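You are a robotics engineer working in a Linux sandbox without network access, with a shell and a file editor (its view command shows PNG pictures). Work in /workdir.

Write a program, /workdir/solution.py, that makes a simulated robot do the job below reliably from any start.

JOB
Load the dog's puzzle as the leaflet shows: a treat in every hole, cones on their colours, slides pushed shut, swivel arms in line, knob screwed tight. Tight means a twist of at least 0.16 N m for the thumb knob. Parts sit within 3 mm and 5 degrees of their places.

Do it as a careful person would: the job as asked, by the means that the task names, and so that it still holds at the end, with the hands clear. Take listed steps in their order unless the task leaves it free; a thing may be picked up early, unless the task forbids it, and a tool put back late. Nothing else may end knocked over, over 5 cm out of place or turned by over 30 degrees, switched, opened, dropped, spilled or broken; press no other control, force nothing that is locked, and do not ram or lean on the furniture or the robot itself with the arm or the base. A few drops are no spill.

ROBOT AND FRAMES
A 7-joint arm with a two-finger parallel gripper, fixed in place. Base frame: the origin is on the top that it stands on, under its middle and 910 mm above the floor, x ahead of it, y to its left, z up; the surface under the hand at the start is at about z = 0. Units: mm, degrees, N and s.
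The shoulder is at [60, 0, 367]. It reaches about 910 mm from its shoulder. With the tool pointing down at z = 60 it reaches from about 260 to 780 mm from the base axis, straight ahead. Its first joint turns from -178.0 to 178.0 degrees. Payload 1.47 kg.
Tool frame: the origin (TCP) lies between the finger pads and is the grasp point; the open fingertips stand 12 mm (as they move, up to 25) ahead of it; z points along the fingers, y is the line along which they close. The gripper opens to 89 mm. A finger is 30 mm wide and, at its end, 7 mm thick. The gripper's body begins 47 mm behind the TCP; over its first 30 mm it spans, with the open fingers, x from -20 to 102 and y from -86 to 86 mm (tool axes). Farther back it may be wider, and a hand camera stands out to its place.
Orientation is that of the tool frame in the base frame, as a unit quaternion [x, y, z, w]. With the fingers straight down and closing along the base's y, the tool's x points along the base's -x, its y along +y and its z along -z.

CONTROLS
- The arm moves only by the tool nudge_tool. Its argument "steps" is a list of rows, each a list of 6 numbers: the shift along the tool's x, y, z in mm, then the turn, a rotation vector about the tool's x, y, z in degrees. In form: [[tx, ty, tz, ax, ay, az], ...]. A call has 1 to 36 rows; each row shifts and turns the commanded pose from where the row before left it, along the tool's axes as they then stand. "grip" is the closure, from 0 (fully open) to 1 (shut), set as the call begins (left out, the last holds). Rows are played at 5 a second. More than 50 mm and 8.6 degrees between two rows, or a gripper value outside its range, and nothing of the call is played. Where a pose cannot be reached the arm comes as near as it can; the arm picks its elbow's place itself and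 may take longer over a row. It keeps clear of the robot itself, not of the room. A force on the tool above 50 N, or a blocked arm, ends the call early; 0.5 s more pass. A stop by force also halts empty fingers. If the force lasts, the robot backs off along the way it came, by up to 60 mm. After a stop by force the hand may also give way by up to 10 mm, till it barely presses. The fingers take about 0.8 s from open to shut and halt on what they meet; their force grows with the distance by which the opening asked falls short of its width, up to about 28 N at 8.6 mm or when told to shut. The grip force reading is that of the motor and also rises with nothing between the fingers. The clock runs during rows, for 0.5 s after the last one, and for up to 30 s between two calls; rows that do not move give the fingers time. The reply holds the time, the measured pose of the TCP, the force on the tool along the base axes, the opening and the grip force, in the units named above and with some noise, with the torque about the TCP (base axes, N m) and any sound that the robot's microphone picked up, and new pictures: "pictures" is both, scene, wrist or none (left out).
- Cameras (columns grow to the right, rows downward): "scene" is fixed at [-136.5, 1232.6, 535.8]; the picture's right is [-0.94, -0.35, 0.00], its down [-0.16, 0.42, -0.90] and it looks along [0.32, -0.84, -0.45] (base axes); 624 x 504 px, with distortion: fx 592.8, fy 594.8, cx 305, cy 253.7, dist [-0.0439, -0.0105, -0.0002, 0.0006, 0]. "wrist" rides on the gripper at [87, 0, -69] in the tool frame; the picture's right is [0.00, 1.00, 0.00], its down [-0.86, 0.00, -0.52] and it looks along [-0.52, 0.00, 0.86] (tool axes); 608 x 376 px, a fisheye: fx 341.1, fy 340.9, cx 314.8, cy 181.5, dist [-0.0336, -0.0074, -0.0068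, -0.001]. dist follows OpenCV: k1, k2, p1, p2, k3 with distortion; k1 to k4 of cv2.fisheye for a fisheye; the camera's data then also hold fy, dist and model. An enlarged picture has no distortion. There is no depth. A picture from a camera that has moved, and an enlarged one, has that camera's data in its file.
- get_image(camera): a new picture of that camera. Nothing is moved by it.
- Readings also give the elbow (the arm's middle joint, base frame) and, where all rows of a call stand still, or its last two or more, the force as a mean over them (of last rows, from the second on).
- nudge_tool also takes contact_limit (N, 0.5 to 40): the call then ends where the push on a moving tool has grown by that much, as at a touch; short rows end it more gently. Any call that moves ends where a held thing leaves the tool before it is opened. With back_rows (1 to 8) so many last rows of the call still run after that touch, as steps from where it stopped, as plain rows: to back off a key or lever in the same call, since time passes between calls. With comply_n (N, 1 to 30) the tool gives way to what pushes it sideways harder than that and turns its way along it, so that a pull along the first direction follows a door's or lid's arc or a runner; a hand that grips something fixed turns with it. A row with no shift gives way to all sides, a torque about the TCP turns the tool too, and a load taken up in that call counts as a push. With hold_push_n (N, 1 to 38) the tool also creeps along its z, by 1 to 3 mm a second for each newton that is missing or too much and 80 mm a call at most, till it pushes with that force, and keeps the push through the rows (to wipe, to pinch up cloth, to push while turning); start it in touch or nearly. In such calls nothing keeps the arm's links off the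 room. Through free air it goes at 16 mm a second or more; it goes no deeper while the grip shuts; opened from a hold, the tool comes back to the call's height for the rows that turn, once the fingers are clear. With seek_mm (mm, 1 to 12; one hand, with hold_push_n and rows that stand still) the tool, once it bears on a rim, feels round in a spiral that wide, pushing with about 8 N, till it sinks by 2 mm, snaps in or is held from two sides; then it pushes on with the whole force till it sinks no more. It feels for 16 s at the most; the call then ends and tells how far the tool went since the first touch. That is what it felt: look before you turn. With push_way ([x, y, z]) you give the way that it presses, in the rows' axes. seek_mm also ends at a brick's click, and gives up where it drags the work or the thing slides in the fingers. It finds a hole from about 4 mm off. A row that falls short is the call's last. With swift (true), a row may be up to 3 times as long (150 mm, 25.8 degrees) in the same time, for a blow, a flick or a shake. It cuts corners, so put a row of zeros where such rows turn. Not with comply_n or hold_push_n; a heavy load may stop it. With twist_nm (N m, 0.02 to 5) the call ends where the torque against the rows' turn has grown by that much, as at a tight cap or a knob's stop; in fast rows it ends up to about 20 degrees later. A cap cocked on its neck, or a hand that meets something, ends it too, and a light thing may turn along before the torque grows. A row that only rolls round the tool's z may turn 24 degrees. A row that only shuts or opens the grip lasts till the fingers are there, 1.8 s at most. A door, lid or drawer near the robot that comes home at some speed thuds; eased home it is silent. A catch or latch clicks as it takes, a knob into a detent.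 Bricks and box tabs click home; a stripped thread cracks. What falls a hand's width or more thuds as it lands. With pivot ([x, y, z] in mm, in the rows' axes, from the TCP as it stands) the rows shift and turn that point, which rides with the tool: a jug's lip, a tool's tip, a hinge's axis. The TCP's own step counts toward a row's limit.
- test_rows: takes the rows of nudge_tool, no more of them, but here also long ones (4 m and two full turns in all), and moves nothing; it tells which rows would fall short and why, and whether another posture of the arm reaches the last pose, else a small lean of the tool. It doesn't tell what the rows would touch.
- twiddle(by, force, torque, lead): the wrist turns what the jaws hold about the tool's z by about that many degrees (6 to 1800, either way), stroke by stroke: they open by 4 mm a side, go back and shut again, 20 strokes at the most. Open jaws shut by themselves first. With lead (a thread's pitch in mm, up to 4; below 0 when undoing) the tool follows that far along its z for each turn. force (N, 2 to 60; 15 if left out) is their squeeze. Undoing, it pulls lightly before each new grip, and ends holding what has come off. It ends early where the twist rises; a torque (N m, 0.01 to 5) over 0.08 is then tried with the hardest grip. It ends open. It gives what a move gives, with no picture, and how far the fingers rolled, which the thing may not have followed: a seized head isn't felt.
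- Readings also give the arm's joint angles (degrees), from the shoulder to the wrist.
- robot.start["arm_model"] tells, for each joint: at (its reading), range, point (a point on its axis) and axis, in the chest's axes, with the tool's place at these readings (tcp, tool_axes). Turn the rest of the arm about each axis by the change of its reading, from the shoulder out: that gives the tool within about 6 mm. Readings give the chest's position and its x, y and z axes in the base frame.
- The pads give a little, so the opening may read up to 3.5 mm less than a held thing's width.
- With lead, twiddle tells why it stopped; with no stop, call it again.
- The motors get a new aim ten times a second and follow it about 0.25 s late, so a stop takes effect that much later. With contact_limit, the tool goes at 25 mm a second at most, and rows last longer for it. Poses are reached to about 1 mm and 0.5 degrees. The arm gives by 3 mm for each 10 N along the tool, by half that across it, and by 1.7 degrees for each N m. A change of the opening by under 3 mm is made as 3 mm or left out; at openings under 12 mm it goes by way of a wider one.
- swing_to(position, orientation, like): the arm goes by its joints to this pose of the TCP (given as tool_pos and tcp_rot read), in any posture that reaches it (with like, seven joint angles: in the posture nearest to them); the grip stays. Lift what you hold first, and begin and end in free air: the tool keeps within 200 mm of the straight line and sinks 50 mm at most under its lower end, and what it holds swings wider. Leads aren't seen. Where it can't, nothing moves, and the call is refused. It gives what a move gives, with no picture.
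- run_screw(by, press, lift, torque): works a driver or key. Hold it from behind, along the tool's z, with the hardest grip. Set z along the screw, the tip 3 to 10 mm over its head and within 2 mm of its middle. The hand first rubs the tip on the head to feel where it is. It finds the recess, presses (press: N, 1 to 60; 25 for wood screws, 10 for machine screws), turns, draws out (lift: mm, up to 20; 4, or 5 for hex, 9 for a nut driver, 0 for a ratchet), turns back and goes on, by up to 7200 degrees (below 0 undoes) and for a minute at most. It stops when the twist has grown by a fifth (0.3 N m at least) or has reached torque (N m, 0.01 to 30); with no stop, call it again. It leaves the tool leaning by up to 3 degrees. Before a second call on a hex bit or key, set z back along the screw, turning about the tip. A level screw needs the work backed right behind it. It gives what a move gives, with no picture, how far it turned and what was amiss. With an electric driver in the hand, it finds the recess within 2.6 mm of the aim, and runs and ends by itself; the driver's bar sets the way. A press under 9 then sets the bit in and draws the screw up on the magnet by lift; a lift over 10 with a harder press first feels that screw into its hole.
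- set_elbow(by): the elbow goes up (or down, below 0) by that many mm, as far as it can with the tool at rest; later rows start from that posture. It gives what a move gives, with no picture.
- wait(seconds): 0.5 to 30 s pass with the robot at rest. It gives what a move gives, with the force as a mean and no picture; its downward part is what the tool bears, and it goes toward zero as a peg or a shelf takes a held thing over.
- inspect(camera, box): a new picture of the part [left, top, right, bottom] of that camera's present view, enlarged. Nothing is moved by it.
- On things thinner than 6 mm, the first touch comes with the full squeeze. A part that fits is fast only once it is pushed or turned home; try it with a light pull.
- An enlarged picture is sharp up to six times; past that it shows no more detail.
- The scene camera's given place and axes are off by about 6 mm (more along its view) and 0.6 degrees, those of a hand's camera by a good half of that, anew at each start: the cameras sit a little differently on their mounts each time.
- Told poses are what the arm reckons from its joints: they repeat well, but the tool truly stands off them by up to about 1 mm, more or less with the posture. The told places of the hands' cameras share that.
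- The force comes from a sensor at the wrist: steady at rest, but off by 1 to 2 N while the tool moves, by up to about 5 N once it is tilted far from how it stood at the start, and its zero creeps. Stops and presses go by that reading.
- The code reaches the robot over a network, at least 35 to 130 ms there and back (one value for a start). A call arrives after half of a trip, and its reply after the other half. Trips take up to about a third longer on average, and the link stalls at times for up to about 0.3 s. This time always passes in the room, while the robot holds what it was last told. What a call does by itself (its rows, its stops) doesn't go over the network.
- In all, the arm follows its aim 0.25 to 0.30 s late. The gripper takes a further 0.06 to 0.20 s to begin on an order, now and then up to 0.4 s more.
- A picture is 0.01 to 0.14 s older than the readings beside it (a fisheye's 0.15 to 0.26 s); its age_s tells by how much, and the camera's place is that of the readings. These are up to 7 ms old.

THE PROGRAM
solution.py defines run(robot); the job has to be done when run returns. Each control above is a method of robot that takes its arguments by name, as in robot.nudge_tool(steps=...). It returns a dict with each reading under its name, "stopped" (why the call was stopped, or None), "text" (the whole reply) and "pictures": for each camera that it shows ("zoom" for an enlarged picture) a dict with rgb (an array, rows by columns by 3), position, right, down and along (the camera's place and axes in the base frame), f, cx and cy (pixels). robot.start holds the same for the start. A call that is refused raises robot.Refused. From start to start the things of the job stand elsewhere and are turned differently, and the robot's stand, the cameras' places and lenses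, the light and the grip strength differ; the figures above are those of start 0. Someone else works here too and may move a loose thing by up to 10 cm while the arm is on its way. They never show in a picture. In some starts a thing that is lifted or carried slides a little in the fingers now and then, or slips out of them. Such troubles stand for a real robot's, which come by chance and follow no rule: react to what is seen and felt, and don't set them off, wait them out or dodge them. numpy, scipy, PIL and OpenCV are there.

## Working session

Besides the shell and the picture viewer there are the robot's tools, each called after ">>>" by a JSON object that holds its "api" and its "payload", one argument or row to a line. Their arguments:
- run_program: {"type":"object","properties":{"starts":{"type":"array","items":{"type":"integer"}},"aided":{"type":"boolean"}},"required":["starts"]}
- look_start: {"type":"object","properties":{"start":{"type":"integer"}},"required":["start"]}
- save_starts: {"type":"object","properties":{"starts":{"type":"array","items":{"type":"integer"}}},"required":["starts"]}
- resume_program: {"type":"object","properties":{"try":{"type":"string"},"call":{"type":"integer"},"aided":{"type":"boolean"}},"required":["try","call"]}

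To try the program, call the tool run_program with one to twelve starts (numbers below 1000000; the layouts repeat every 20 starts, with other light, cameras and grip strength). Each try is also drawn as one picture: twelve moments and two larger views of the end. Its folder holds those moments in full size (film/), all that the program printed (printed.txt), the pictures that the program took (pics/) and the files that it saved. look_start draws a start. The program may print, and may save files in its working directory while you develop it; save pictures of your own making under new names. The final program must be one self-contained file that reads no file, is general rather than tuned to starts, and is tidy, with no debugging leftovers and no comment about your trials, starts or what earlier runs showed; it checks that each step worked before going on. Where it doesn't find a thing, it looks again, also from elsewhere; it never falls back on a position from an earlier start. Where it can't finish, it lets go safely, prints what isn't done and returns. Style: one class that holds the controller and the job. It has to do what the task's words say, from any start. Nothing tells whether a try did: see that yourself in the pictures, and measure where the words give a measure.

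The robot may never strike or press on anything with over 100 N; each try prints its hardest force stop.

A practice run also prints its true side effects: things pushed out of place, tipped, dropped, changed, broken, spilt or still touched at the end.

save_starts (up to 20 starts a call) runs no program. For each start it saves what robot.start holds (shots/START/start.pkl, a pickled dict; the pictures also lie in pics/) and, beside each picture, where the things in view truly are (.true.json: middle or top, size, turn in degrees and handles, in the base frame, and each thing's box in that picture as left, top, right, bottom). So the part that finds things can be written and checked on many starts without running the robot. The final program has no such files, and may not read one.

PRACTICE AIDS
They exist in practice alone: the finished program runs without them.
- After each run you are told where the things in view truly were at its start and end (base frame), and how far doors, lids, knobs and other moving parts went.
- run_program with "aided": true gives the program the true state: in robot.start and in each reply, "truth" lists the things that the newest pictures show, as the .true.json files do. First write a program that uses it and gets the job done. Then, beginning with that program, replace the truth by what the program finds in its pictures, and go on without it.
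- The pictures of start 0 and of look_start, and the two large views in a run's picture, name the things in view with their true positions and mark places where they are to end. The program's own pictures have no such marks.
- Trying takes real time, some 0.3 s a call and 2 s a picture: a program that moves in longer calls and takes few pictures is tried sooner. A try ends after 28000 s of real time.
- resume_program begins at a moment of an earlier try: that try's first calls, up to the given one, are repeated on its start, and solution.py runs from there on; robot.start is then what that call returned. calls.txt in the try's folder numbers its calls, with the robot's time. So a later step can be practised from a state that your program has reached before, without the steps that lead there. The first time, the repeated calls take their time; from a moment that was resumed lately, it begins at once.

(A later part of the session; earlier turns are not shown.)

```bash
cd /workdir && cat src/e_plan.py src/f_job.py
```

```text
    # ---------------------------------------------------------------- planning grasps

    def grasps(self, model):
        """Tool poses in a part's frame, by orientation and placement, and how poorly they hold."""
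        spin, pitch = np.reshape(np.meshgrid(model.spins, np.arange(-130, 131, 10)), (2, -1, 1))
        aside, height = np.reshape(np.meshgrid(model.aside, np.arange(2, model.side[1] + 7, 2)), (2, -1))
        tip = self.fingertip(model.width)
        holds = turn(Z, spin) @ shift(aside, 0, height) @ turn(Y, pitch) @ FLIP @ shift(z=-tip)
        length = deepest = 0
        for x in np.arange(-model.span, model.span + 1, 4):
            side = shift(x, 0, np.arange(*model.side, 0.5) + 0.25)[:, :3, 3]
            local = carry(np.linalg.inv(holds), side)
            on_pad = np.clip((14 - abs(local[..., 0])) / 7, 0, 1) * (local[..., 2] < tip - 1.5)
            length = np.maximum(length, 0.5 * on_pad.sum(-1))
            deepest = np.maximum(deepest, (on_pad * (tip - local[..., 2])).max(-1))
        corner = height - 15 * abs(np.sin(np.radians(pitch)))
        return holds, (30 / (length + 0.01) + abs(aside) / 4 + 2 * np.maximum(7 - deepest, 0)
                       + BLOCKED * ((length < 3.5) | (corner < model.lowest)))

    def pushes(self):
        """Tool poses in a slide's frame in which the nearly shut fingers meet its knob squarely."""
        bearing, lean, spin = np.reshape(np.mgrid[60:301:30, 0:51:10, 0:360:15], (3, -1))
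        attitudes = turn(Z, bearing) @ turn(Y, lean) @ turn(Z, spin) @ FLIP
        attitudes = attitudes[(lean > 0) | (bearing == 180)]
        fingers = self.fingers(PLAY)
        x, y, z = np.moveaxis(carry(attitudes, self.lattice(fingers[0:2] + fingers[4:6], 2)), 2, 0)
        holds = []
        for height in (16.5, 13.5, 10):
            up = height - z.min(1)
            low, high = (np.where(z + up[:, None] < top, x, -np.inf) for top in (23.5, 27))
            nose = low > low.max(1, keepdims=True) - 1
            poses = shift(-8 - low.max(1), -(y * nose).sum(1) / nose.sum(1), up) @ attitudes
            holds.append(poses[high.max(1) - low.max(1) < 2.5])
        return np.vstack(holds)

    def hand_strain(self, poses, width, fall, sideways):
        """Costs for rows of tool poses round a part, and how far each has to be raised.

        Only a hand that may come in sideways can work under the stand's plate.
        """
        ends, rest = self.hand_points(width + PLAY)
        ends[:, 2] += self.fingertip(width) - self.fingertip(width + PLAY)
        ends = carry(poses, ends)
        sunk = self.depth(2, ends) + 1.5
        lift = np.clip(sunk, 0, fall)
        clear = self.depth(0, ends) + 0.5 <= lift
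        ends, rest = (points + lift[clear, None, None] * Z
                      for points in (ends[clear], carry(poses[clear], rest)))
        hand = np.concatenate([ends, rest], 1)
        plate = self.clearance(hand)
        overhung = plate < 4
        if sideways:
            plate[overhung] = self.clearance(hand[overhung], PLATE)
        cost = np.full(len(poses), BLOCKED)
        cost[clear] = (lift[clear] + np.clip(self.depth(6, ends) + 3.5, 0, 8)
                       + 80 * (sunk[clear] > fall) + 120 * (self.depth(6, rest) > -2)
                       + BLOCKED * ((self.depth(2, rest) > -1) | (plate < 2))
                       + 2 * np.clip(self.depth(12, rest) + 8, 0, 15)
                       + 0.2 * np.clip(self.depth(22, rest) + 20, 0, 30)
                       + np.maximum(11 - plate, 0) ** 2 + 15 * overhung + self.crowding(hand, 30))
        return cost, lift

    def arm_strain(self, poses):
        """Costs for rows of tool poses that the arm has to come down to."""
        joints, reached = self.inverse(poses)
        reached &= self.inverse(shift(z=70) @ poses, joints)[1]
        margin = np.minimum(joints - self.arm.limits[0], self.arm.limits[1] - joints).min(1)
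        cost = self.cramped(joints) + np.maximum(13 - margin, 0) ** 2 / 4 + abs(joints[:, 6]) / 200
        for pose in self.balked:
            way = gap(pose, poses)
            cost += 120 * ((norm(way[:, :2]) < 30) & (norm(way[:, 3:]) < 18))
        return cost + BLOCKED * ~reached

    def strain(self, places, holds, wanted, width, steepest, fall=0, sideways=False):
        """Costs and lifts, by orientation, placement and place, of holding a part at some places.

        Only the wanted holds are weighed, and only with the tool tilted by steepest at most.
        """
        poses = places @ holds[:, :, None]
        lean = tilt(poses @ FLIP)
        live = wanted[..., None] & (lean <= steepest)
        cost, lift = np.full(live.shape, BLOCKED), np.zeros(live.shape)
        cells = np.argwhere(live)
        for first in range(0, len(cells), 1000):
            chunk = tuple(cells[first:first + 1000].T)
            cost[chunk], lift[chunk] = self.hand_strain(poses[chunk], width, fall, sideways)
        cost += (lean / 10) ** 2
        way, place = np.nonzero(cost.min(1) < BLOCKED)
        if len(way):
            best = way, cost.argmin(1)[way, place], place
            cost[way, :, place] += self.arm_strain(shift(z=lift[best]) @ poses[best])[:, None]
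        return cost, lift

    @staticmethod
    def spins(model):
        """The turns about its axis that leave a part as it was."""
        return turn(Z, np.arange(0, 360, 15 if model.round else 180))

    def target(self, seat):
        """All the ways in which a part may take its seat."""
        model = PARTS[seat.kind]
        places = np.vstack(self.base @ seat.entries[:, None] @ self.spins(model))
        overhung = self.clearance(carry(places, model.edges[:, :3])) < 4
        onward = norm(places[:, :3, 3] - (self.base @ seat.pose)[:3, 3])
        if seat.fall:                       # under the stand's plate, keep to the well's open side
            outward = unit(places[:, :2, 3] - PLATE.corners[:, :2].mean(0))
            places[overhung] = (shift(*2 * outward.T, seat.fall) @ places)[overhung]
        return Record(places=places, cost=30 * overhung + (onward - onward.min()) / 3,
                      fall=seat.fall, coaxial=seat.kind == 'knob')

    def spare_target(self, model, pose):
        """Poses on free, level spots in which a part can be left for a better grasp."""
        points = self.grid(20).reshape(-1, 3)
        points = points[abs(norm((points - self.shoulder)[:, :2]) - 440) < 110]
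        points[:, 2] = self.read(self.ground, points)
        cost = norm(points - pose[:3, 3]) / 25 + self.crowding(points[:, None], 170)
        rim = points[:, None] + turn(Z, np.arange(0, 360, 15))[:, :3, 0] * 180
        cost += 40 * (self.read(self.tabletop, rim) == 0).mean(1)
        for radius, penalty in ((0, BLOCKED), (22, BLOCKED), (45, 200), (70, 20), (100, 4)):
            ring = points[:, None] + turn(Z, np.arange(0, 360, 15))[:, :3, 0] * radius
            uneven = self.read(self.heights[12], ring) != points[:, 2:]
            uneven |= self.read(self.ground, ring) != points[:, 2:]
            cost += penalty * (uneven | (self.read(self.tabletop, ring) == 0)).any(1)
        leans = {0: 0, model.rights: 8}
        leans.update({lean: 45 + lean / 2.5 for lean in model.rests if 80 < lean < tilt(pose) + 10})
        places, costs = [], []
        for _ in range(2):
            spot, spot_cost = points[cost.argmin()], cost.min()
            cost += 500 * (norm(points - spot) < 150)
            for lean, lean_cost in leans.items():
                poses = np.array([self.resting(model, spot, yaw, lean) for yaw in range(0, 360, 30)])
                later = np.zeros(len(poses))
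                if lean > 80:           # it must lie so that it can be stood up next
                    hold = (shift(z=model.side[1]) @ turn(Y, 50 - lean) @ turn(Z, 180) @ FLIP
                            @ shift(z=-self.fingertip(model.width)))
                    later = self.arm_strain(poses @ hold) + self.crowding(
                        carry(poses @ hold, self.hand_points(model.width)[1]), 40)
                places += [poses, poses @ turn(Z, 180)]
                costs += [later + spot_cost + lean_cost] * 2
        return Record(places=np.vstack(places), cost=np.concatenate(costs),
                      fall=2 * model.round, coaxial=False)

    def put_strain(self, target, holds, wanted, model, steepest):
        """Costs and lifts, by orientation, placement and place, of bringing a part to a target."""
        if target.coaxial:
            wanted = wanted & (norm(np.linalg.inv(holds)[..., :2, 3]) < 1.5)
            steepest = 2.5
        cost, lift = self.strain(target.places, holds, wanted, model.width, steepest, target.fall, True)
        return cost + target.cost, lift

    def plan(self, part, seat, attempt):
        """The grasp that takes a part best to its seat, or else to a spare spot; None if none does.

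        The more attempts a seat has taken, the less is expected of a spare spot.
        """
        model = PARTS[part.kind]
        holds, slackness = self.grasps(model)
        spins = self.spins(model)
        self.redraw(part)
        best = Record(cost=400, hold=None)
        for steepest, direct, enough in ((22, True, 40), (66, True, 90), (66, False, 0)):
            if direct:
                picks, _ = self.strain(part.pose @ spins, holds, slackness < BLOCKED, model.width, steepest)
            target = self.target(seat) if direct else self.spare_target(model, part.pose)
            cost = slackness + picks.min(2)
            puts, _ = self.put_strain(target, holds, cost < best.cost, model, steepest)
            cost += puts.min(2) + (0 if direct else 50 + 50 * min(attempt, 3))
            index = np.unravel_index(cost.argmin(), cost.shape)
            if cost[index] < best.cost:
                best = Record(cost=cost[index], hold=holds[index], direct=direct,
                              spin=spins[picks[index].argmin()])
            if best.cost < enough:
                break
        self.redraw()
        return None if best.hold is None else best

    def best_put(self, target):
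        """The best pose in which to let go of the part as it is held, or None if there is none."""
        hold = np.linalg.inv(self.held.offset)
        cost, lift = self.put_strain(target, hold[None, None], np.ones((1, 1), bool),
                                     PARTS[self.held.kind], 70)
        swivel = norm(gap(self.aim, target.places @ hold)[:, 3:])
        cost = cost[0, 0] + swivel / 60 + 12 * (swivel > 6)
        index = cost.argmin()
        return None if cost[index] > 400 else shift(z=lift[0, 0, index]) @ target.places[index]

    def best_push(self, start, end):
        """The tool poses at which to begin and to end pushing a slide between two of its poses."""
        places = between(start @ shift(x=-12), end, 10, 90)
        holds = self.pushes()[:, None]
        cost = self.strain(places, holds, np.ones((len(holds), 1), bool), 0, 60, sideways=True)[0][:, 0]
        hold = holds[(cost.max(1) + cost.mean(1)).argmin(), 0]
        return start @ shift(x=-6) @ hold, end @ hold

    # ---------------------------------------------------------------- checking

    def holding(self):
        """Whether the fingers press on something as wide as the part that they should hold."""
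        if self.held is None or self.state['grasp_force'] < 0.8:
            return False
        model = PARTS[self.held.kind]
        return 0.7 - model.squeeze < self.state['gripper_width'] - model.width < 2.5

    def see_held(self):
        """Measures where the part sits in the fingers."""
        if not self.holding():
            return False
        model = PARTS[self.held.kind]
        view = self.close_up(carry(self.tool() @ self.held.offset, model.corners), 10)
        tool, view.hand = view.tool, view.hand[:-len(model.solids)]
        pads = shift(z=self.fingertip(model.width) - 6)
        best, offset = 0.0, self.held.offset
        for angle, slip in ((0, 0), (0, 6), (12, 0), (-12, 0), (28, 3), (-28, 3), (0, -6), (0, 12)):
            start = shift(z=slip) @ pads @ turn(Y, angle) @ np.linalg.inv(pads) @ offset
            pose, score = self.fit(model, tool @ start, [view], (4, 3, 2, 1.2, 0.8, 0.5),
                                   slack=(4, 1, 4, 1, 8, 1), axes=tool[:3, :3])
            if score > max(best, FAIR_FIT):
                best, self.held.offset = score, np.linalg.inv(tool) @ pose
            if best > GOOD_FIT:
                break
        return best > 0

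    def seated_bodies(self, without=None):
        return [(self.base @ seat.pose, body) for seat in self.seated if seat is not without
                for body in PARTS[seat.kind].solids]

    def see_base(self):
        """Measures the base's pose from where the hand is; False if it isn't where it was."""
        self.lens.tool = self.tool()
        points = carry(self.base, BASE.edges[:, :3])
        eye = self.eye(self.lens)
        ahead = unit(points - eye[:3, 3]) @ eye[:3, 2]
        view = self.close_up(points[ahead >= min(0.78, np.quantile(ahead, 0.7))], 5)
        level = shift(*self.base[:3, 3]) @ turn(Z, heading(self.base[:, 0]))
        pose, score = self.fit(BASE, level, [view], (6, 4, 3, 2, 1.2, 0.8),
                               slack=(5, 5, 2, 0.05, 0.05, 3), cover=self.seated_bodies())
        if score > FAIR_FIT:
            self.base = pose
        return score > FAIR_FIT

    def find_base(self):
        """Finds the base anew from high above."""
        bearing = heading(self.base[:3, 3] - self.shoulder)
        views = self.sweep((bearing + side, 400, 8) for side in (-20, 0, 20))
        rough = self.spot_base(views) if views else None
        if rough is not None:
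            cover = [(rough @ np.linalg.inv(self.base) @ pose, body)
                     for pose, body in self.seated_bodies()]
            pose, score = self.fit(BASE, rough, views, (10, 8, 5, 3, 2, 1.5),
                                   slack=(30, 30, 0.5, 0.05, 0.05, 10), cover=cover)
            if score > 0.8 * FAIR_FIT:
                self.base = pose
                self.redraw()

    def see_seat(self, seat):
        """How far a part is off its seat (shift and turn), or None if it isn't seen there."""
        model, pose = PARTS[seat.kind], self.base @ seat.pose
        sunk = -1 if seat.rim == POST_TOP else min(seat.rim - seat.pose[2, 3], model.side[1]) - 1.5
        shown = Record(**{**vars(model), 'edges': model.edges[model.edges[:, 2] > sunk]})
        cover = [(self.base, body) for body in BASE.solids[1:]]
        if seat.kind != 'treat':            # the models have no cups to look into
            cover += self.seated_bodies(seat)
        view = self.close_up(carry(pose, model.corners), 10)
        starts = [pose] + [pose @ turn(Z, angle) @ shift(x=3) for angle in range(0, 360, 60)
                           if model.round]
        starts += [pose @ turn(Z, angle) for angle in (5, -5, 10, -10, 16, -16) if model.span]
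        best, off = FAIR_FIT, None
        for start in starts:
            found, score = self.fit(shown, start, [view], (4, 3, 2, 1.2, 0.8, 0.6),
                                    slack=(4, 4, 2, 2, 2, 6), cover=cover)
            if score > best:
                best, off = score, gap(pose, found) * [1, 1, 1, 1, 1, not model.round]
            if best > GOOD_FIT:
                break
        return off

    def misfit(self, seat):
        """How far a part is off its seat, where 1 is just right and infinity not seen at all.

        In doubt it looks from two other sides as well.
        """
        probe, views, least = Record(kind=seat.kind, pose=self.base @ seat.pose), [], np.inf
        for look in range(3):
            if look and not any(self.travel(pose) for pose in self.viewpoints(probe, views)):
                break
            views.append(Record(tool=self.tool(), mount=self.lens.mount))
            self.see_base()
            off = self.see_seat(seat)
            if off is not None:
                play = 5.5 if seat.kind == 'treat' else 2.5
                least = min(least, max(norm(off[:2]) / play, abs(off[2]) / 2.5, norm(off[3:]) / 3.5))
            if least < 1:
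                break
        return least

    # ---------------------------------------------------------------- handling parts

    def approach(self, goal, *onward):
        """Takes the hand to a pose near its work, then on by touch; notes what can't be had."""
        way = gap(self.aim, goal)
        near = norm(way[:2]) < 12 and norm(way[3:]) < 12
        arrived = self.feel(goal, force=8) if near else self.travel(goal)
        arrived = arrived and (not onward or self.feel(onward, force=8))
        if not arrived and (self.held is None or self.holding()):
            self.balked.append(goal)
        return arrived

    def lower(self, goal, press=0.0):
        """Feels down to a tool pose, and by press mm beyond; whether it got there."""
        if self.aim[2, 3] - goal[2, 3] < 20 or self.feel(shift(z=12) @ goal, 4, 5):
            self.feel(shift(z=-press) @ goal, 2, 4)
        return self.tool()[2, 3] - goal[2, 3] < 2.5

    def seat_down(self, seat, entry, seek):
        """Lowers the held part into its seat; once it has entered, it may rub on the way.

        With seek, a part that lands on the rim is led round in a small spiral till it drops in.
        """
        goal, press = self.carrying(entry), {'treat': 0, 'knob': 4}.get(seat.kind, 1)
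        for _ in range(4):
            goal[:2, 3] = self.aim[:2, 3]
            if self.lower(goal, press):
                return self.holding()
            outside = (self.tool() @ self.held.offset)[2, 3] > seat.rim - 4
            if not self.holding() or (outside and not seek):
                break
            if outside:
                self.state = self.robot.nudge_tool(steps=[[0.0] * 6] * 5, hold_push_n=5, seek_mm=2,
                                                   push_way=(-self.aim[2, :3]).tolist())
                self.aim, seek = self.tool(), False
                self.line(shift(z=2) @ self.aim)
        return False

    def pick(self, part, plan):
        """Grasps a part as planned and lifts it."""
        model, hold = PARTS[part.kind], plan.spin @ plan.hold
        tips = carry(part.pose @ hold, self.hand_points(model.width)[0])
        hover = shift(z=carry(part.pose, model.corners)[:, 2].max() - tips[:, 2].min() + 22)
        self.open_to(model.width + PLAY)
        if not self.approach(hover @ part.pose @ hold):
            return False
        view = self.close_up(carry(part.pose, model.corners), 12)
        pose, score = self.fit(model, part.pose, [view], (4, 3, 2, 1.2, 0.8, 0.6),
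                               slack=(4, 4, 0.5, 0.1, 0.1, 0.1 if model.round else 3),
                               cover=self.neighbours(part))
        if score < FAIR_FIT:
            return False
        if not (self.approach(hover @ pose @ hold) and self.lower(pose @ hold)):
            self.balked.append(pose @ hold)
            self.line(hover @ pose @ hold, 15)
            return False
        self.open_to(model.width - model.squeeze)
        self.held = Record(kind=part.kind, offset=np.linalg.inv(plan.hold))
        if not self.holding():
            self.let_go()
            return False
        self.loose = [other for other in self.loose if other is not part]
        self.redraw()
        way = self.detour(self.aim) or [shift(z=10) @ self.aim]
        if not self.feel(way, force=10) and self.holding():
            self.loose.append(part)
            self.redraw()
            self.let_go()
            return False
        self.rise(35)
        return True

    def let_go(self):
        self.open_to(PARTS[self.held.kind].width + PLAY - 1)
        self.held = None
        self.rise(45)

    def carrying(self, pose, height=None):
        """The tool pose that puts the held part in a pose, or over it with its foot at a height."""
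        if height is not None:
            foot = carry(pose, PARTS[self.held.kind].corners)[:, 2].min()
            pose = shift(z=max(height - foot, 0.5)) @ pose
        return pose @ np.linalg.inv(self.held.offset)

    def way_in(self, seat, entry):
        """The tool poses that lead the held part from over its seat to just above the rim."""
        over = self.carrying(entry, seat.rim + 3)
        way = [*self.detour(over)[::-1], over]
        return [shift(z=15) @ way[0], *way]

    def line_up(self, seat, entry):
        """Brings the held part over its seat, measuring both; returns its exact entry, or None."""
        low = self.way_in(seat, entry)[0]
        stops = [low]
        if norm(gap(self.aim, low)[:3]) > 40:
            joints = self.inverse(low[None])[0][0]
            stops[:0] = [pose for pose, _ in self.above(low, joints, low[2, 3] + POST_TOP - seat.rim)]
        for stop in stops:
            if not self.approach(stop):
                return None
            if not self.see_base():
                self.find_base()
                return None
        self.redraw()
        if not self.see_held():
            return None
        entry = self.best_put(self.target(seat))
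        if entry is None or norm(gap(self.aim, self.carrying(entry))[3:]) > 6:
            return None
        return entry

    def place(self, seat):
        """Sets the held part in its seat and lets go of it; False if it was lost or is still held."""
        offsets = [(0, 0), (0, 0), (0, 0.8), (0, -0.8), (0.9, 0), (-0.9, 0), (0, 0), (0, 0)]
        for _ in range(len(offsets) + 3):
            if not (offsets and self.holding()):
                break
            entry = self.best_put(self.target(seat))
            if entry is None:
                break
            entry = self.line_up(seat, entry)
            if entry is None:
                continue
            entry = shift(*self.base[:3, :2] @ offsets.pop(0)) @ entry
            way = self.way_in(seat, entry)[1:]
            if self.approach(*way):
                self.trim(way[-1])
                if self.seat_down(seat, entry, seek=len(offsets) < 2 and seat.kind != 'treat'):
                    if seat.kind == 'knob':
                        return self.tighten()
                    self.let_go()
                    if seat.kind == 'slide':
                        self.push_shut(seat, entry)
                    return True
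            self.line(shift(z=max(way[-1][2, 3] - self.aim[2, 3], 0)) @ self.aim, 8)
            self.rise(15)
        return False

    def push_shut(self, seat, entry):
        """Pushes a slide from where it was set down to the end of its channel, till it is seen there."""
        self.open_to(PLAY)
        run = carry(np.linalg.inv(self.base @ seat.pose), entry[None, :3, 3])[0, 0]
        for _ in range(4):
            home = self.base @ seat.pose @ turn(Z, 0 if run < 0 else 180)
            start, end = self.best_push(home @ shift(x=-abs(run)), home)
            ahead = home[:3, 0]
            if self.approach(shift(z=30) @ start) and self.lower(start):
                if any(self.feel(shift(*-8 * ahead) @ end, 5, 8) for _ in range(2)):
                    self.feel(shift(*4 * ahead) @ end, 1, 4)
                self.feel(shift(*-8 * ahead) @ self.aim)
            else:
                self.balked.append(start)
            self.rise(45)
            if self.misfit(seat) < 1:
                return

    def tighten(self):
        """Screws the knob down till it takes the twist; whether it did, at the thread's end."""
        for angle in (360, 720, 720, 720, 720, 720):
            self.state = self.robot.twiddle(by=angle, force=20, torque=KNOB_TWIST, lead=KNOB_LEAD)
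            self.aim = self.tool()
            if 'torque asked' in (self.state['stopped'] or ''):
                break
        tight = 'torque asked' in (self.state['stopped'] or '')
        self.held = None
        self.rise(45)
        return tight

    def set_aside(self):
        """Sets the held part down on a free spot; it is then a loose part again."""
        kind = self.held.kind
        for attempt in range(5):
            self.see_held()
            if not self.holding():
                break
            spot = self.best_put(self.spare_target(PARTS[kind], self.aim @ self.held.offset))
            if spot is None:
                break
            goal = self.carrying(spot)
            if not self.approach(shift(z=40) @ goal):
                continue
            self.see_held()
            if attempt < 2 and norm(gap(goal, self.carrying(spot))[3:]) > 6:
                continue
            goal[:3, 3] += (spot - goal @ self.held.offset)[:3, 3]
            self.lower(goal, 1.5 if kind == 'treat' else 6)
            if self.tool()[2, 3] - goal[2, 3] < 10 and self.holding():
                self.loose.append(Record(kind=kind, pose=spot, merit=2.0, misses=0))
                self.let_go()
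                self.redraw()
                return True
            self.balked.append(goal)
            self.rise(40)
        return False

    def abandon(self):
        """Lowers the held part as it is, till it touches something, and lets go of it there."""
        corners = carry(self.aim @ self.held.offset, PARTS[self.held.kind].corners)
        self.feel(shift(z=self.depth(0, corners) - 3) @ self.aim)
        self.let_go()

    # ---------------------------------------------------------------- the job

    def look_round(self, offset):
        """Surveys the counter anew and lists the loose parts."""
        self.open_to(FULL_OPENING)
        views = self.survey(offset)
        if self.base is None and not self.calibrate(views):
            self.base = None
            return False
        self.loose = [part for part in self.loose if part.merit > CREDIBLE]
        self.chart(views)
        self.take_stock(views)
        return True

    def fetch(self, kind):
        """A loose part of that kind, measured closely, or None."""
        for offset in (None, 20, 10):
            if offset is not None:
                self.look_round(offset)
            for _ in range(3):
                parts = [part for part in self.likeliest(kind) if part.merit > 0.6]
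                if not parts:
                    break
                part = self.study(max(parts, key=lambda part: part.merit - part.misses))
                if part is not None:
                    return part
        return None

    def fill(self, seat):
        """Fills one seat, beginning anew after each mishap; returns the part's misfit."""
        for attempt in range(9):
            part = self.fetch(seat.kind)
            if part is None:
                break
            plan = self.plan(part, seat, attempt)
            if plan is None or not self.pick(part, plan):
                part.misses += 0.5
                continue
            if plan.direct and self.place(seat):
                misfit = self.misfit(seat)
                movable = seat.kind not in ('treat', 'slide', 'knob') and attempt < 4
                if misfit < (1 if movable else np.inf):
                    return misfit
                self.loose.append(Record(kind=seat.kind, pose=self.base @ seat.pose, merit=2.0, misses=0))
            elif self.holding():
                if self.set_aside():
                    continue
                if self.holding():
                    self.abandon()
            self.held = None
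            self.look_round(0)
        return np.inf

    def align(self, seat):
        """Turns a swivel arm or the lid into line by pinching its end."""
        model = PARTS[seat.kind]
        grips = (self.base @ seat.pose @ self.spins(model) @ shift(36, 0, model.side[1] - 9) @ FLIP
                 @ shift(z=-self.fingertip(model.width)))
        grip = grips[self.arm_strain(grips).argmin()]
        self.open_to(FULL_OPENING)
        above = shift(z=POST_TOP + 30 - seat.pose[2, 3]) @ grip
        if self.approach(above):
            self.trim(above)
            if self.lower(grip):
                self.open_to(model.width - 1)
                self.open_to(model.width + 2 * PLAY)
            self.line(above, 15)

    def withdraw(self):
        """Sets down what the hand holds and takes the hand clear."""
        if self.holding() and not self.set_aside() and self.holding():
            self.abandon()
        self.sweep([(heading(self.aim[:3, 3] - self.shoulder), 440, 12)])

    def load(self):
        seats, misfits = list(leaflet()), {}
        try:
            self.line(shift(z=420 - self.aim[2, 3]) @ self.aim)
            if any(self.look_round(offset) for offset in (0, 20)):
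                for seat in seats:
                    misfits[seat.name] = self.fill(seat)
                    if misfits[seat.name] == np.inf:
                        break
                    self.seated.append(seat)
                    self.redraw()
            for seat in self.seated:
                if PARTS[seat.kind].span and self.held is None:
                    misfits[seat.name] = self.misfit(seat)
                    if misfits[seat.name] > 1:
                        self.align(seat)
                        misfits[seat.name] = self.misfit(seat)
        except self.robot.Refused as refusal:
            print('The robot refused a move:', refusal)
        self.withdraw()
        undone = [seat.name for seat in seats if misfits.get(seat.name, np.inf) > 1]
        print('Not done: ' + ', '.join(undone) if undone else 'The puzzle is loaded.')


def run(robot):
    PuzzleLoader(robot).load()
```

```bash
cd /workdir && cat src/b_see.py src/d_scene.py
```

```text
    # ---------------------------------------------------------------- pictures

    def eye(self, view):
        """The camera's pose for a picture, with the calibration applied."""
        return view.tool @ self.hand_eye @ view.mount

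    def project(self, view, points):
        eye = self.eye(view)
        local = (points - eye[:3, 3]) @ eye[:3, :3]
        if view.fisheye is None:
            scale = 1 / np.maximum(local[..., 2], 1e-3)
        else:
            off_axis = np.hypot(local[..., 0], local[..., 1]) + 1e-9
            angle = np.arctan2(off_axis, local[..., 2])
            scale = angle * np.polyval(view.fisheye, np.minimum(angle, 1.15) ** 2) / off_axis
        return (view.centre + view.focal * scale[..., None] * local[..., :2]).astype(np.float32)

    def record(self, picture):
        """Keeps a picture together with the state of the hand that took it."""
        camera = shift(*picture['position'])
        camera[:3, :3] = np.c_[picture['right'], picture['down'], picture['along']]
        camera[:3, :3] = Rotation.from_matrix(camera[:3, :3]).as_matrix()
        fisheye = picture.get('model') == 'fisheye'
        tool = self.tool()
        hand = [(tool, body) for body in self.fingers(self.state['gripper_width']) + PALM[:1]]
        if self.held:
            hand += [(tool @ self.held.offset, body) for body in PARTS[self.held.kind].solids]
        return Record(rgb=picture['rgb'], tool=tool, mount=np.linalg.inv(tool) @ camera,
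                      hand=hand, blurs={}, masks=None,
                      centre=np.array([picture['cx'], picture['cy']]),
                      focal=np.array([picture['f'], picture.get('fy', picture['f'])]),
                      fisheye=np.r_[picture['dist'][3::-1], 1] if fisheye else None)

    def settle(self):
        """Lets the arm come to rest; a picture is older than the readings beside it."""
        if self.state is not self.at_rest:
            self.state = self.at_rest = self.robot.wait(seconds=0.6)

    def photo(self):
        self.settle()
        return self.record(self.robot.get_image(camera='wrist')['pictures']['wrist'])

    def close_up(self, points, margin):
        """An enlarged picture of the given points, or the whole view if they are outside it."""
        self.settle()
        self.lens.tool = self.tool()
        pixels = self.project(self.lens, points)
        pad = margin * self.lens.focal[0] / norm(points.mean(0) - self.eye(self.lens)[:3, 3])
        middle = (pixels.min(0) + pixels.max(0)) / 2
        half = max(np.ptp(pixels, axis=0).max() / 2 + pad, 45)
        low = np.maximum(middle - half, 0)
        high = np.minimum(middle + half, self.lens.rgb.shape[1::-1])
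        if min(high - low) < 40:
            return self.photo()
        box = [int(edge) for edge in (*low, *high)]
        return self.record(self.robot.inspect(camera='wrist', box=box)['pictures']['zoom'])

    def silhouette(self, view, bodies, grow=0):
        """The pixels that placed convex bodies cover."""
        mask = np.zeros(view.rgb.shape[:2], np.uint8)
        eye = self.eye(view)
        for pose, body in bodies:
            points = carry(pose, body.edges[:, :3])
            points = points[unit(points - eye[:3, 3]) @ eye[:3, 2] > 0.2]
            if len(points) > 2:
                hull = cv2.convexHull(self.project(view, points).round().astype(np.int32))
                cv2.fillConvexPoly(mask, hull, 1)
        return cv2.dilate(mask, self.disc(grow)) > 0

    @staticmethod
    def disc(radius):
        return cv2.getStructuringElement(cv2.MORPH_ELLIPSE, (2 * radius + 1, 2 * radius + 1))

    def colours(self, view):
        """How much each pixel of a wide picture looks like each material, from 0 to 1.

        Red minus blue in linear light is the main cue, since glare leaves it unchanged.
        """
        if view.masks is None:
            light = (cv2.GaussianBlur(view.rgb.astype(np.float32), (0, 0), 0.8) / 255) ** 2.2
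            red, green, blue = np.moveaxis(light * self.balance + 2e-4, 2, 0)
            hue = (green - blue) / np.maximum(red - blue, 1e-4)
            reddish = (hue > 0) & (hue < 0.42) & (red > 1.35 * green)
            plain = reddish & (red < 0.2) & (red > 0.008)
            if plain.mean() > 0.08:
                self.counter_warmth = np.median((red - blue)[plain])
            warmth, bright = (red - blue) / self.counter_warmth, green / self.counter_warmth
            grey = (red < 1.3 * green) & (green < 1.3 * red) & (green < 1.7 * blue)
            view.masks = {
                'red': (red > 6.5 * green) & (hue < 0.08) & (warmth > 1.5),
                'yellow': (green > 6 * blue) & (hue > 0.4) & (red > green) & (warmth > 3),
                'green': (green > 2.1 * red) & (green > 1.5 * blue),
                'blue': (blue > 2.2 * green) & (green > 1.8 * red),
                'brown': (reddish & (hue > 0.08)) * np.clip((warmth - 1.2) / 1.3, 0, 1),
                'white': grey & (bright > 4.5),
                'black': (abs(warmth) < 0.4) & (bright < 1.1) & (red < 1.6 * green),
                'wood': (hue > 0.38) & (hue < 0.72) & (red > 2.1 * blue) & (warmth > 3),
                'mat': (green > 1.15 * red) & (abs(blue / green - 1.4) < 0.55) & (warmth < -0.1),
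                'counter': reddish & (warmth < 2.5),
            }
            surface = (view.masks['counter'] | view.masks['mat']).astype(np.uint8)
            labels, _ = ndimage.label(cv2.morphologyEx(surface, cv2.MORPH_CLOSE, self.disc(1)))
            area = np.bincount(labels.ravel())[labels]
            view.surface = view.masks['counter'] & (area > 8000) | view.masks['mat'] & (area > 100)
            stand = self.silhouette(view, [(np.eye(4), body) for body in STAND + [PLATE]], 1)
            view.usable = ~self.silhouette(view, view.hand, 8) & ~stand & (view.rgb.max(2) > 0)
        return view.masks

    # ---------------------------------------------------------------- fitting models

    @staticmethod
    def hidden(points, eye, bodies):
        """Which points lie behind one of the placed convex bodies."""
        behind = np.zeros(len(points), bool)
        for pose, body in bodies:
            normals = body.normals @ pose[:3, :3].T
            depth = body.offsets - 0.3 - (points - pose[:3, 3]) @ normals.T
            rate = (eye - points) @ normals.T + 1e-9
            enter = np.where(rate < 0, depth / rate, 0).max(1)
            behind |= np.maximum(enter, 0) < np.where(rate > 0, depth / rate, 1).min(1)
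        return behind

    def outline(self, model, pose, view, cover):
        """The model's edge points that a picture shows, as rows in the model's frame."""
        eye = self.eye(view)[:3, 3]
        edges = model.edges
        toward = unit(carry(np.linalg.inv(pose), eye[None]) - edges[:, :3])
        left, right = (toward * edges[:, 6:9]).sum(1), (toward * edges[:, 9:12]).sum(1)
        # A crease beside a face that is seen edge-on can't be told from the outline behind it.
        edges = edges[(left * right < 0) | ((np.minimum(left, right) > GRAZING) & (edges[:, 13] > 0))]
        points = carry(pose, edges[:, :3])
        pixels = self.project(view, points)
        inside = ((pixels > 4) & (pixels < np.array(view.rgb.shape[1::-1]) - 5)).all(1)
        own = [(pose, body) for body in model.solids] if len(model.solids) > 1 else []
        robot = view.hand + [(np.eye(4), PLATE)]
        return edges[inside][~self.hidden(points[inside], eye, own + robot + list(cover))]

    @staticmethod
    def blurred(view, level):
        """A picture blurred by some half octaves, and the size of the steps that its grain makes."""
        if level not in view.blurs:
            width = 0.7 * 2 ** (level / 2)
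            image = cv2.GaussianBlur(view.rgb + np.float32(2), (0, 0), width)
            span = max(round(2 * width), 1)
            root = np.sqrt(image[::span, ::span])
            view.blurs[level] = image, np.quantile(norm(np.diff(root, axis=0)), 0.3)
        return view.blurs[level]

    def find_edges(self, view, pose, edges, reach):
        """Seeks a colour step across each edge point, within reach mm."""
        points = carry(pose, edges[:, :3])
        sight = points - self.eye(view)[:3, 3]
        run = edges[:, 12:13] * edges[:, 3:6] @ pose[:3, :3].T
        across = np.cross(unit(sight), run)
        length = norm(across)
        across = unit(across)
        pixel = norm(sight).mean() / view.focal[0]
        stride = max(reach / 7, 0.4 * pixel, 0.08)
        blur = max(0, int(round(2 * np.log2(stride / pixel))) + 1)
        image, grain = self.blurred(view, blur)
        ticks = np.arange(-9, 10) * stride
        probes = points[:, None] + ticks[:, None] * across[:, None]
        profile = np.mean([cv2.remap(image, self.project(view, probes + side * run[:, None]), None,
                                     cv2.INTER_LINEAR, borderMode=cv2.BORDER_REPLICATE)
                           for side in (-0.33, 0, 0.33)], 0)
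        profile /= 2 * np.sqrt(profile.mean(1, keepdims=True))     # so that dark edges count too
        change = norm(profile[:, 2:] - profile[:, :-2])
        summit = (change[:, 1:-1] >= change[:, :-2]) & (change[:, 1:-1] > change[:, 2:])
        merit = summit * np.sqrt(change[:, 1:-1]) * np.exp(-(np.arange(-7, 8) / 6.5) ** 2)
        row, best = np.arange(len(points)), merit.argmax(1)
        before, peak, after = change[row, best], change[row, best + 1], change[row, best + 2]
        fraction = 0.5 * (before - after) / np.minimum(before - 2 * peak + after, -1e-6)
        offset = ticks[best + 2] + stride * np.clip(fraction, -0.5, 0.5)
        trust = summit[row, best] * np.clip((peak - 0.04 - 2 * grain) / (0.1 + 2 * grain), 0, 1)
        return Record(points=points, sight=sight, across=across, offset=offset, trust=trust,
                      length=length, stride=stride, pixel=pixel)

    def fit(self, model, pose, views, reaches=(5, 3, 2, 1.2, 0.8), slack=(9,) * 6, cover=(),
            axes=np.eye(3), calibrate=False):
        """Moves a model until its edges lie on those in the pictures.

        slack is how far the pose may stray, in shifts along and turns about the given axes.
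        Each of several pictures may drift a little, as the arm's told poses do.
        Returns the pose and the share of the model's visible edges that were found.
        """
        start, drifts = pose, np.zeros((len(views), 3))
        basis = np.kron(np.eye(2), axes)
        stiffness = np.diag(np.r_[np.zeros(6), ([1 / 64] * 3 + [1] * 3) if calibrate else [1e9] * 6,
                                  np.full(drifts.size, 2 if len(views) > 1 else 1e9)])
        stiffness[:6, :6] = basis @ np.diag(1 / np.square(slack)) @ basis.T
        for reach in (*reaches, None):
            hits, slopes = [], []
            for index, (view, drift) in enumerate(zip(views, drifts)):
                placed = shift(*drift) @ pose
                edges = self.outline(model, placed, view, cover)
                if len(edges) > 5:
                    hit = self.find_edges(view, placed, edges, reach or 1.5)
                    lever = np.radians(np.cross(hit.points - pose[:3, 3], hit.across))
                    swivel = np.radians(np.cross(hit.points - view.tool[:3, 3], hit.across))
                    hits.append(hit)
                    slopes.append(np.c_[hit.across, lever, -hit.across @ view.tool[:3, :3],
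                                        -swivel @ view.tool[:3, :3],
                                        np.kron(np.eye(len(views))[index], hit.across)])
            if not hits:
                return pose, 0.0
            offset, trust, length, stride, pixel = (
                np.concatenate([getattr(hit, name) + 0 * hit.offset for hit in hits])
                for name in ('offset', 'trust', 'length', 'stride', 'pixel'))
            if reach is None:
                return pose, (length * trust)[abs(offset) < 0.35 + 0.45 * pixel].sum() / length.sum()
            slopes = np.vstack(slopes)
            strayed = np.r_[gap(start, pose), gap(np.eye(4), self.hand_eye) * calibrate, drifts.ravel()]
            change = np.zeros(len(strayed))
            for loose in (6, 3, 2, 1.5):
                miss = (offset - slopes @ change) / (loose * stride)
                weight = trust * length / 4 / (1 + miss ** 2) ** 2 / (0.04 + 4 * stride ** 2)
                change = np.linalg.solve((slopes.T * weight) @ slopes + stiffness,
                                         (slopes.T * weight) @ offset - stiffness @ strayed)
            pose, drifts = moved(pose, change[:6]), drifts + change[12:].reshape(-1, 3)
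            if calibrate:
                self.hand_eye = step(change[6:12]) @ self.hand_eye

    # ---------------------------------------------------------------- maps from above

    @staticmethod
    def grid(pitch, z=0.0):
        """The points of a map of the workspace, rows along x and columns along y."""
        x, y = (corner + np.arange(0, size, pitch) for corner, size in zip(MAP_CORNER, MAP_SIZE))
        return np.stack(np.broadcast_arrays(x[:, None], y, z), -1)

    def from_above(self, views, layers, z, pitch=2):
        """Blends picture masks on a level plane, trusting steep views most.

        layers(view) gives the masks and the pixels that count. Returns the maps and their weight.
        """
        points = self.grid(pitch, z)
        total, weight = 0, np.zeros(points.shape[:2], np.float32)
        for view in views:
            masks, valid = layers(view)
            eye = self.eye(view)[:3, 3]
            span = (eye[:2, None] + np.array([-1.2, 1.2]) * eye[2] - MAP_CORNER[:, None]) / pitch
            window = tuple(slice(max(int(low), 0), max(int(high), 1)) for low, high in span)
            pixels = self.project(view, points[window])
            layer = np.zeros(weight.shape + (len(masks) + 1,), np.float32)
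            for index, mask in enumerate([*masks, True]):
                layer[window + (index,)] = cv2.remap((mask * valid).astype(np.float32), pixels,
                                                     None, cv2.INTER_LINEAR)
            layer[window] *= unit(eye - points[window])[..., 2:] ** 8
            total, weight = total + layer[..., :-1], weight + layer[..., -1]
        return np.moveaxis(total, 2, 0) / (weight + 0.004), weight

    def footprint(self, model, pose, size, corner, pitch, grow=0):
        """The cells of a map that lie under a placed model, widened by grow mm."""
        cells = (carry(pose, model.corners)[:, :2] - corner) / pitch
        mask = np.zeros(size, np.uint8)
        cv2.fillConvexPoly(mask, cv2.convexHull((8 * cells[:, ::-1]).astype(np.int32)), 1, shift=3)
        return cv2.dilate(mask, self.disc(int(round(grow / pitch)))) > 0

    @staticmethod
    def contours(channels, faint):
        """A map's edges as unit vectors of twice their angle, shorter for steps under faint."""
        along, across = (np.gradient(channels, axis=axis) for axis in (1, 2))
        vectors = np.array([along ** 2 - across ** 2, 2 * along * across]).sum(1)
< truncated lines 265-315 >
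... wood = cv2.morphologyEx(wood, cv2.MORPH_CLOSE, self.disc(9))
        for pose, _ in self.matches(wood, 3 * wood[None], BASE, 4, 0.4):
            def redness(side):
                rings = [circle(25, side * 110, y, DECK)[:, :3] for y in (-70, -5, 5, 70)]
                red, green, _ = self.sample(views, carry(pose, np.vstack(rings)))
                return red / green
            return pose @ turn(Z, 0 if redness(-1) > redness(1) else 180)
        return None

    # ---------------------------------------------------------------- finding things

    def sweep(self, stations):
        """Wide pictures from high above, at stations of (bearing, radius, tool pitch)."""
        views = []
        for bearing, radius, pitch in stations:
            pose = (shift(*self.shoulder[:2], 420) @ turn(Z, bearing) @ shift(x=radius)
                    @ turn(Y, -pitch) @ FLIP)
            if self.travel(pose):
                views.append(self.photo())
        return views

    def survey(self, offset=0):
        """Pictures of all the counter within reach: a near round, and a far one where it goes on."""
        bearings = np.arange(-130, 120, 40) + offset
        if abs(self.state['joint angles'][0] - 110) < abs(self.state['joint angles'][0] + 130):
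            bearings = bearings[::-1]
        views = self.sweep((bearing, 440, 12) for bearing in bearings)
        (surface,), _ = self.from_above(views, self.surface, 0, 4)
        surface = surface.repeat(4, 0).repeat(4, 1)
        arc = turn(Z, np.arange(-20, 21))[:, :3, 0] * 590
        far = [bearing for bearing in bearings[::-1] + 20 if self.read(
            surface, carry(shift(*self.shoulder) @ turn(Z, bearing), arc)).mean() > 0.15]
        return views + self.sweep((bearing, 540, 40) for bearing in far)

    def surface(self, view):
        self.colours(view)
        return [view.surface], view.usable

    def calibrate(self, views):
        """Finds the base, then the camera's true mount from several looks at it."""
        self.base = self.spot_base(views)
        if self.base is None:
            return False
        deck = np.array([(x, y, DECK) for x in range(-60, 61, 6) for y in range(-25, 96, 6)])
        colour = self.sample(views, carry(self.base, deck))
        self.balance = np.clip(BASE_TINT * colour[1] / colour, 0.7, 1.4).astype(np.float32)
        self.chart(views)
        radial = self.base[:3, 3] - self.shoulder
        spot = (shift(*self.shoulder[:2]) @ turn(Z, heading(radial))
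                @ shift(x=max(norm(radial[:2]) + 30, 290)))
        middle = self.base[:3, 3] + DECK * Z
        poses = [spot @ shift(z=200) @ turn(Z, yaw) @ FLIP for yaw in (-135, -45, 45, 135)]
        poses += [self.facing(middle, heading(radial) + yaw, pitch, 330)
                  for yaw, pitch in ((70, 25), (0, -15), (-70, 25))]
        looks = [self.photo() for pose in poses if self.travel(pose)]
        rough = self.spot_base(looks)
        if len(looks) < 4 or rough is None:
            return False
        self.base, score = self.fit(BASE, rough, looks, (12, 12, 8, 8, 5, 5, 3, 2, 1.5, 1, 1),
                                    slack=(30, 30, 0.5, 0.05, 0.05, 10), calibrate=True)
        views += looks
        return score > 0.55

    def facing(self, point, yaw, pitch, distance):
        """Tool poses from which the camera sees a point just above its picture's middle."""
        sight = (self.lens.mount @ turn(X, 7))[:3, 2]
        target = self.lens.mount[:3, 3] + distance * sight
        return shift(*point) @ turn(Z, yaw) @ turn(Y, -pitch) @ FLIP @ shift(*-target)

    def chart(self, views):
        """Maps the counter and its mats anew from survey pictures."""
        for view in views:
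            view.masks = None
        (surface,), _ = self.from_above(views, self.surface, 0, 4)
        (mats,), _ = self.from_above(
            views, lambda view: ([self.colours(view)['mat']], view.usable), MAT_HEIGHT)
        self.ground[:] = 0
        for outline in self.patches(mats > 0.5, 2, 10000):
            cv2.fillConvexPoly(self.ground, outline, MAT_HEIGHT)
        self.tabletop = np.zeros(MAP_SIZE, np.uint8)
        for outline in self.patches(surface > 0.6, 4, 50000, merge=True):
            cv2.fillConvexPoly(self.tabletop, outline, 1)
        self.in_view, self.in_the_open = np.zeros((2,) + mats.shape, bool)
        self.carve(views)

    def patches(self, mask, pitch, least, merge=False):
        """Rectangles, in map cells, round a mask's patches of at least that area."""
        mask = cv2.morphologyEx(mask.astype(np.uint8), cv2.MORPH_OPEN, self.disc(4))
        outlines = [outline * pitch for outline
                    in cv2.findContours(mask, cv2.RETR_EXTERNAL, cv2.CHAIN_APPROX_SIMPLE)[0]
                    if cv2.contourArea(outline) * pitch ** 2 > least]
        if merge and outlines:
            outlines = [np.vstack(outlines)]
        return [cv2.boxPoints(cv2.minAreaRect(outline)).round().astype(np.int32)
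                for outline in outlines]

    def carve(self, views):
        """Bulky things stand where none of the pictures so far has shown the counter."""
        for view in views:
            (clear,), weight = self.from_above([view], self.surface, 5)
            self.in_view |= weight > 0.03
            self.in_the_open |= (weight > 0.03) & (clear > 0.5)
        hidden = self.in_view & ~self.in_the_open & (self.tabletop[::2, ::2] > 0)
        known = [(self.base, BASE), (np.eye(4), PLATE)]
        known += [(part.pose, PARTS[part.kind]) for part in self.loose if part.merit > CREDIBLE]
        for pose, model in known:
            hidden &= ~self.footprint(model, pose, hidden.shape, MAP_CORNER, 2, 10)
        hidden = cv2.morphologyEx(hidden.astype(np.uint8), cv2.MORPH_CLOSE, self.disc(3))
        core = ndimage.distance_transform_edt(hidden) > 23
        bulky = hidden * (ndimage.distance_transform_edt(~core) < 40) * core.any()
        bulky = ndimage.binary_fill_holes(cv2.morphologyEx(bulky, cv2.MORPH_CLOSE, self.disc(22)))
        room = ndimage.distance_transform_edt(~bulky) - ndimage.distance_transform_edt(bulky)
        room = 2 * room if bulky.any() else room + 500
        self.elbow_room = room.astype(np.float32).repeat(2, 0).repeat(2, 1)
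        self.redraw()

    def take_stock(self, views):
        """Brings the list of loose parts up to date wherever these wide pictures show the counter."""
        fixed = [(self.base, body) for body in BASE.solids[1:] + WELLS]
        fixed += self.seated_bodies()
        for view in views:
            self.colours(view)
            view.free = ~self.silhouette(view, fixed, 3)
            view.tones = list(np.moveaxis(np.sqrt(view.rgb + np.float32(2)), 2, 0))
        vacant = (self.tabletop[::2, ::2] > 0) & (norm(self.grid(2) - self.shoulder) < REACH)
        area = vacant.shape, MAP_CORNER, 2
        stock = [part for part in self.loose if part.merit > CREDIBLE and self.lies_there(part, views)]
        doubted = [part for part in self.loose if not any(part is other for other in stock)]
        for part in stock:
            vacant &= ~self.footprint(PARTS[part.kind], part.pose, *area, 3)
        for kind, model in PARTS.items():
            if model.count == sum(seat.kind == kind for seat in self.seated):
                continue
            radii = norm(model.corners[:, :2])
            brim = model.corners[radii > radii.max() - 0.1, 2].max()
            maps, weight = self.from_above(
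                views, lambda view: ([view.masks[model.colour] * view.free, *view.tones], view.usable),
                cv2.blur(self.ground[::2, ::2], (5, 5)) + brim)
            known = [part for part in doubted if part.kind == kind]
            tint = maps[0] * vacant * (self.elbow_room[::2, ::2] > (-25 if model.round else -60))
            for rough, match in islice(self.matches(tint, maps[1:], model, 2, 0.45), model.count + 4):
                part = min(known, key=lambda old: self.apart(old, rough), default=None)
                if part is not None and self.apart(part, rough) < 8 + model.width / 4:
                    known = [old for old in known if old is not part]
                else:
                    part = self.recognise(kind, rough, match, views)
                if part is not None:
                    stock.append(part)
            stock += [part for part in known
                      if weight[self.footprint(model, part.pose, *area, 8)].min() < 0.1]
            for part in stock:
                if part.kind == kind and part.merit > 1.1:
                    vacant &= ~self.footprint(model, part.pose, *area, 3)
        self.loose = stock
        self.carve(views)

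    def nearest(self, views, point):
        """The closest of the wide pictures that show a point."""
        return sorted((view for view in views if self.usable(view, point[None])[0]),
                      key=lambda view: norm(self.eye(view)[:3, 3] - point))[:4]

    def lies_there(self, part, views):
        """Whether wide pictures show a part's edges in its known place, or can't tell."""
        point, cover = self.middle(part), self.neighbours(part)
        views = [view for view in self.nearest(views, point)
                 if norm(self.eye(view)[:3, 3] - point) < 600
                 and not self.hidden(point[None], self.eye(view)[:3, 3], cover)[0]]
        return not views or self.fit(PARTS[part.kind], part.pose, views, (4, 3, 2, 1.5),
                                     slack=(4, 4, 1, 2, 2, 4), cover=cover)[1] > FAIR_FIT

    @staticmethod
    def middle(part):
        return carry(part.pose, PARTS[part.kind].middle[None])[0]

    def apart(self, part, pose):
        return norm((self.middle(part) - pose[:3, 3])[:2])

    def resting(self, model, point, yaw, lean):
        """The pose of a part that lies with its middle over a point."""
        pose = shift(*point[:2]) @ turn(Z, yaw) @ turn(Y, lean) @ shift(*-model.middle)
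        floor = self.read(self.ground, point)
        if (abs(carry(np.linalg.inv(self.base), point[None])[0, :2]) < (150, 105)).all():
            floor = DECK
        return shift(z=floor - carry(pose, model.corners)[:, 2].min()) @ pose

    def recognise(self, kind, rough, match, views):
        """A new loose part, if the edges in the pictures bear out a patch of its colour."""
        model, point = PARTS[kind], rough[:3, 3]
        pose, score = self.fit(model, self.resting(model, point, heading(rough[:, 0]), 0),
                               self.nearest(views, point), (7, 5, 3, 2, 1.5), slack=(9, 9, 3, 4, 4, 15))
        merit = match + score
        if merit < 1.6:                     # the leaflet shows likenesses of the parts
            merit += min(self.read(self.elbow_room, point) + 8, 0) / 50
        return Record(kind=kind, pose=pose, merit=merit, misses=0) if merit > 0.95 else None

    def neighbours(self, part):
        """The bodies that may hide some of a loose part."""
        return [(pose, body) for pose, body in self.bodies(part)
                if norm(pose[:3, 3] - part.pose[:3, 3]) < 230]

    @staticmethod
    def settled(model, pose):
        """A measured pose made level if it nearly is; a round part gets a level y axis."""
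        if tilt(pose) < (6 if model.round else 2):
            attitude = turn(Z, heading(pose[:, 0]))
        elif model.round:
            attitude = turn(Z, heading(pose[:, 2])) @ turn(Y, tilt(pose))
        else:
            return pose
        return shift(*carry(pose, model.middle[None])[0]) @ attitude @ shift(*-model.middle)

    def measure(self, part, views):
        """Fits a part in close pictures, trying the ways in which it can lie; returns the score."""
        model, point = PARTS[part.kind], self.middle(part)
        cover, yaw = self.neighbours(part), heading(part.pose[:, 0])
        rounds = [[part.pose] + [self.resting(model, point, yaw + quarter, 0)
                                 for quarter in ((0, 90) if part.kind == 'slide' else (0,))],
                  [self.resting(model, point + 8 * side, yaw, 0)
                   for side in turn(Z, yaw + np.arange(0, 360, 60))[:, :3, 0]],
                  [self.resting(model, point, yaw, lean) for lean in model.rests[1:]
                   for yaw in range(0, 360, 30)]]
        best = 0.0
        for starts in rounds:
            for start in starts:
                pose, score = self.fit(model, start, views, (6, 4, 3, 2, 1.2, 0.8, 0.6),
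                                       slack=(9, 9, 9, 20, 20, 20), cover=cover)
                if score > best:
                    best, part.pose = score, self.settled(model, pose)
            if best > GOOD_FIT:
                break
        return best

    def viewpoints(self, part, earlier):
        """Tool poses with a clear sight of a part, from a new side if there are earlier views."""
        point = self.middle(part)
        self.redraw(part)
        yaws, pitches = np.meshgrid(np.arange(0, 360, 20), (-10, 5, 20, 35, 50))
        poses = np.vstack([self.facing(point, yaws.ravel(), pitches.ravel(), distance)
                           for distance in (240, 310)])
        joints, reached = self.inverse(poses)
        eyes = (poses @ self.lens.mount)[:, :3, 3]
        sight = point + np.linspace(0.1, 1, 25)[:, None] * (eyes - point)[:, None]
        cost = (abs(joints - self.state['joint angles']).max(1) / 30 + norm(eyes - point) / 40
                + self.crowding(sight[:, 3:], 10)
                + 10 * ((self.depth(6, sight) > 0) | (self.clearance(sight, PLATE) < 6)))
        for view in earlier:
            cosine = unit(eyes - point) @ unit(self.eye(view)[:3, 3] - point)
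            cost += np.maximum(40 - np.degrees(np.arccos(np.clip(cosine, -1, 1))), 0)
        self.redraw()
        hazard, tight = self.hazard(poses, joints)
        order = np.argsort(cost + hazard + 2 * tight)
        return poses[order[(reached & (hazard < 15))[order]][:5]]

    def study(self, part):
        """Looks at a loose part from two sides, following it if it has been moved.

        Returns the part as it lies now, with its close pictures, or None.
        """
        views = []
        for _ in range(4):
            if not any(self.travel(pose) for pose in self.viewpoints(part, views)):
                break
            self.take_stock([self.photo()])
            if not any(other is part for other in self.loose):
                near = [other for other in self.loose
                        if other.kind == part.kind and self.apart(other, part.pose) < 130]
                if not near:
                    return None
                part, views = min(near, key=lambda other: self.apart(other, part.pose)), []
            views.append(self.close_up(carry(part.pose, PARTS[part.kind].corners), 14))
            if len(views) > 1 and self.measure(part, views[-2:]) > FAIR_FIT:
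                part.merit = 2.0
                return part
        part.merit = min(part.merit, 1.5) - 0.6
        return None
```

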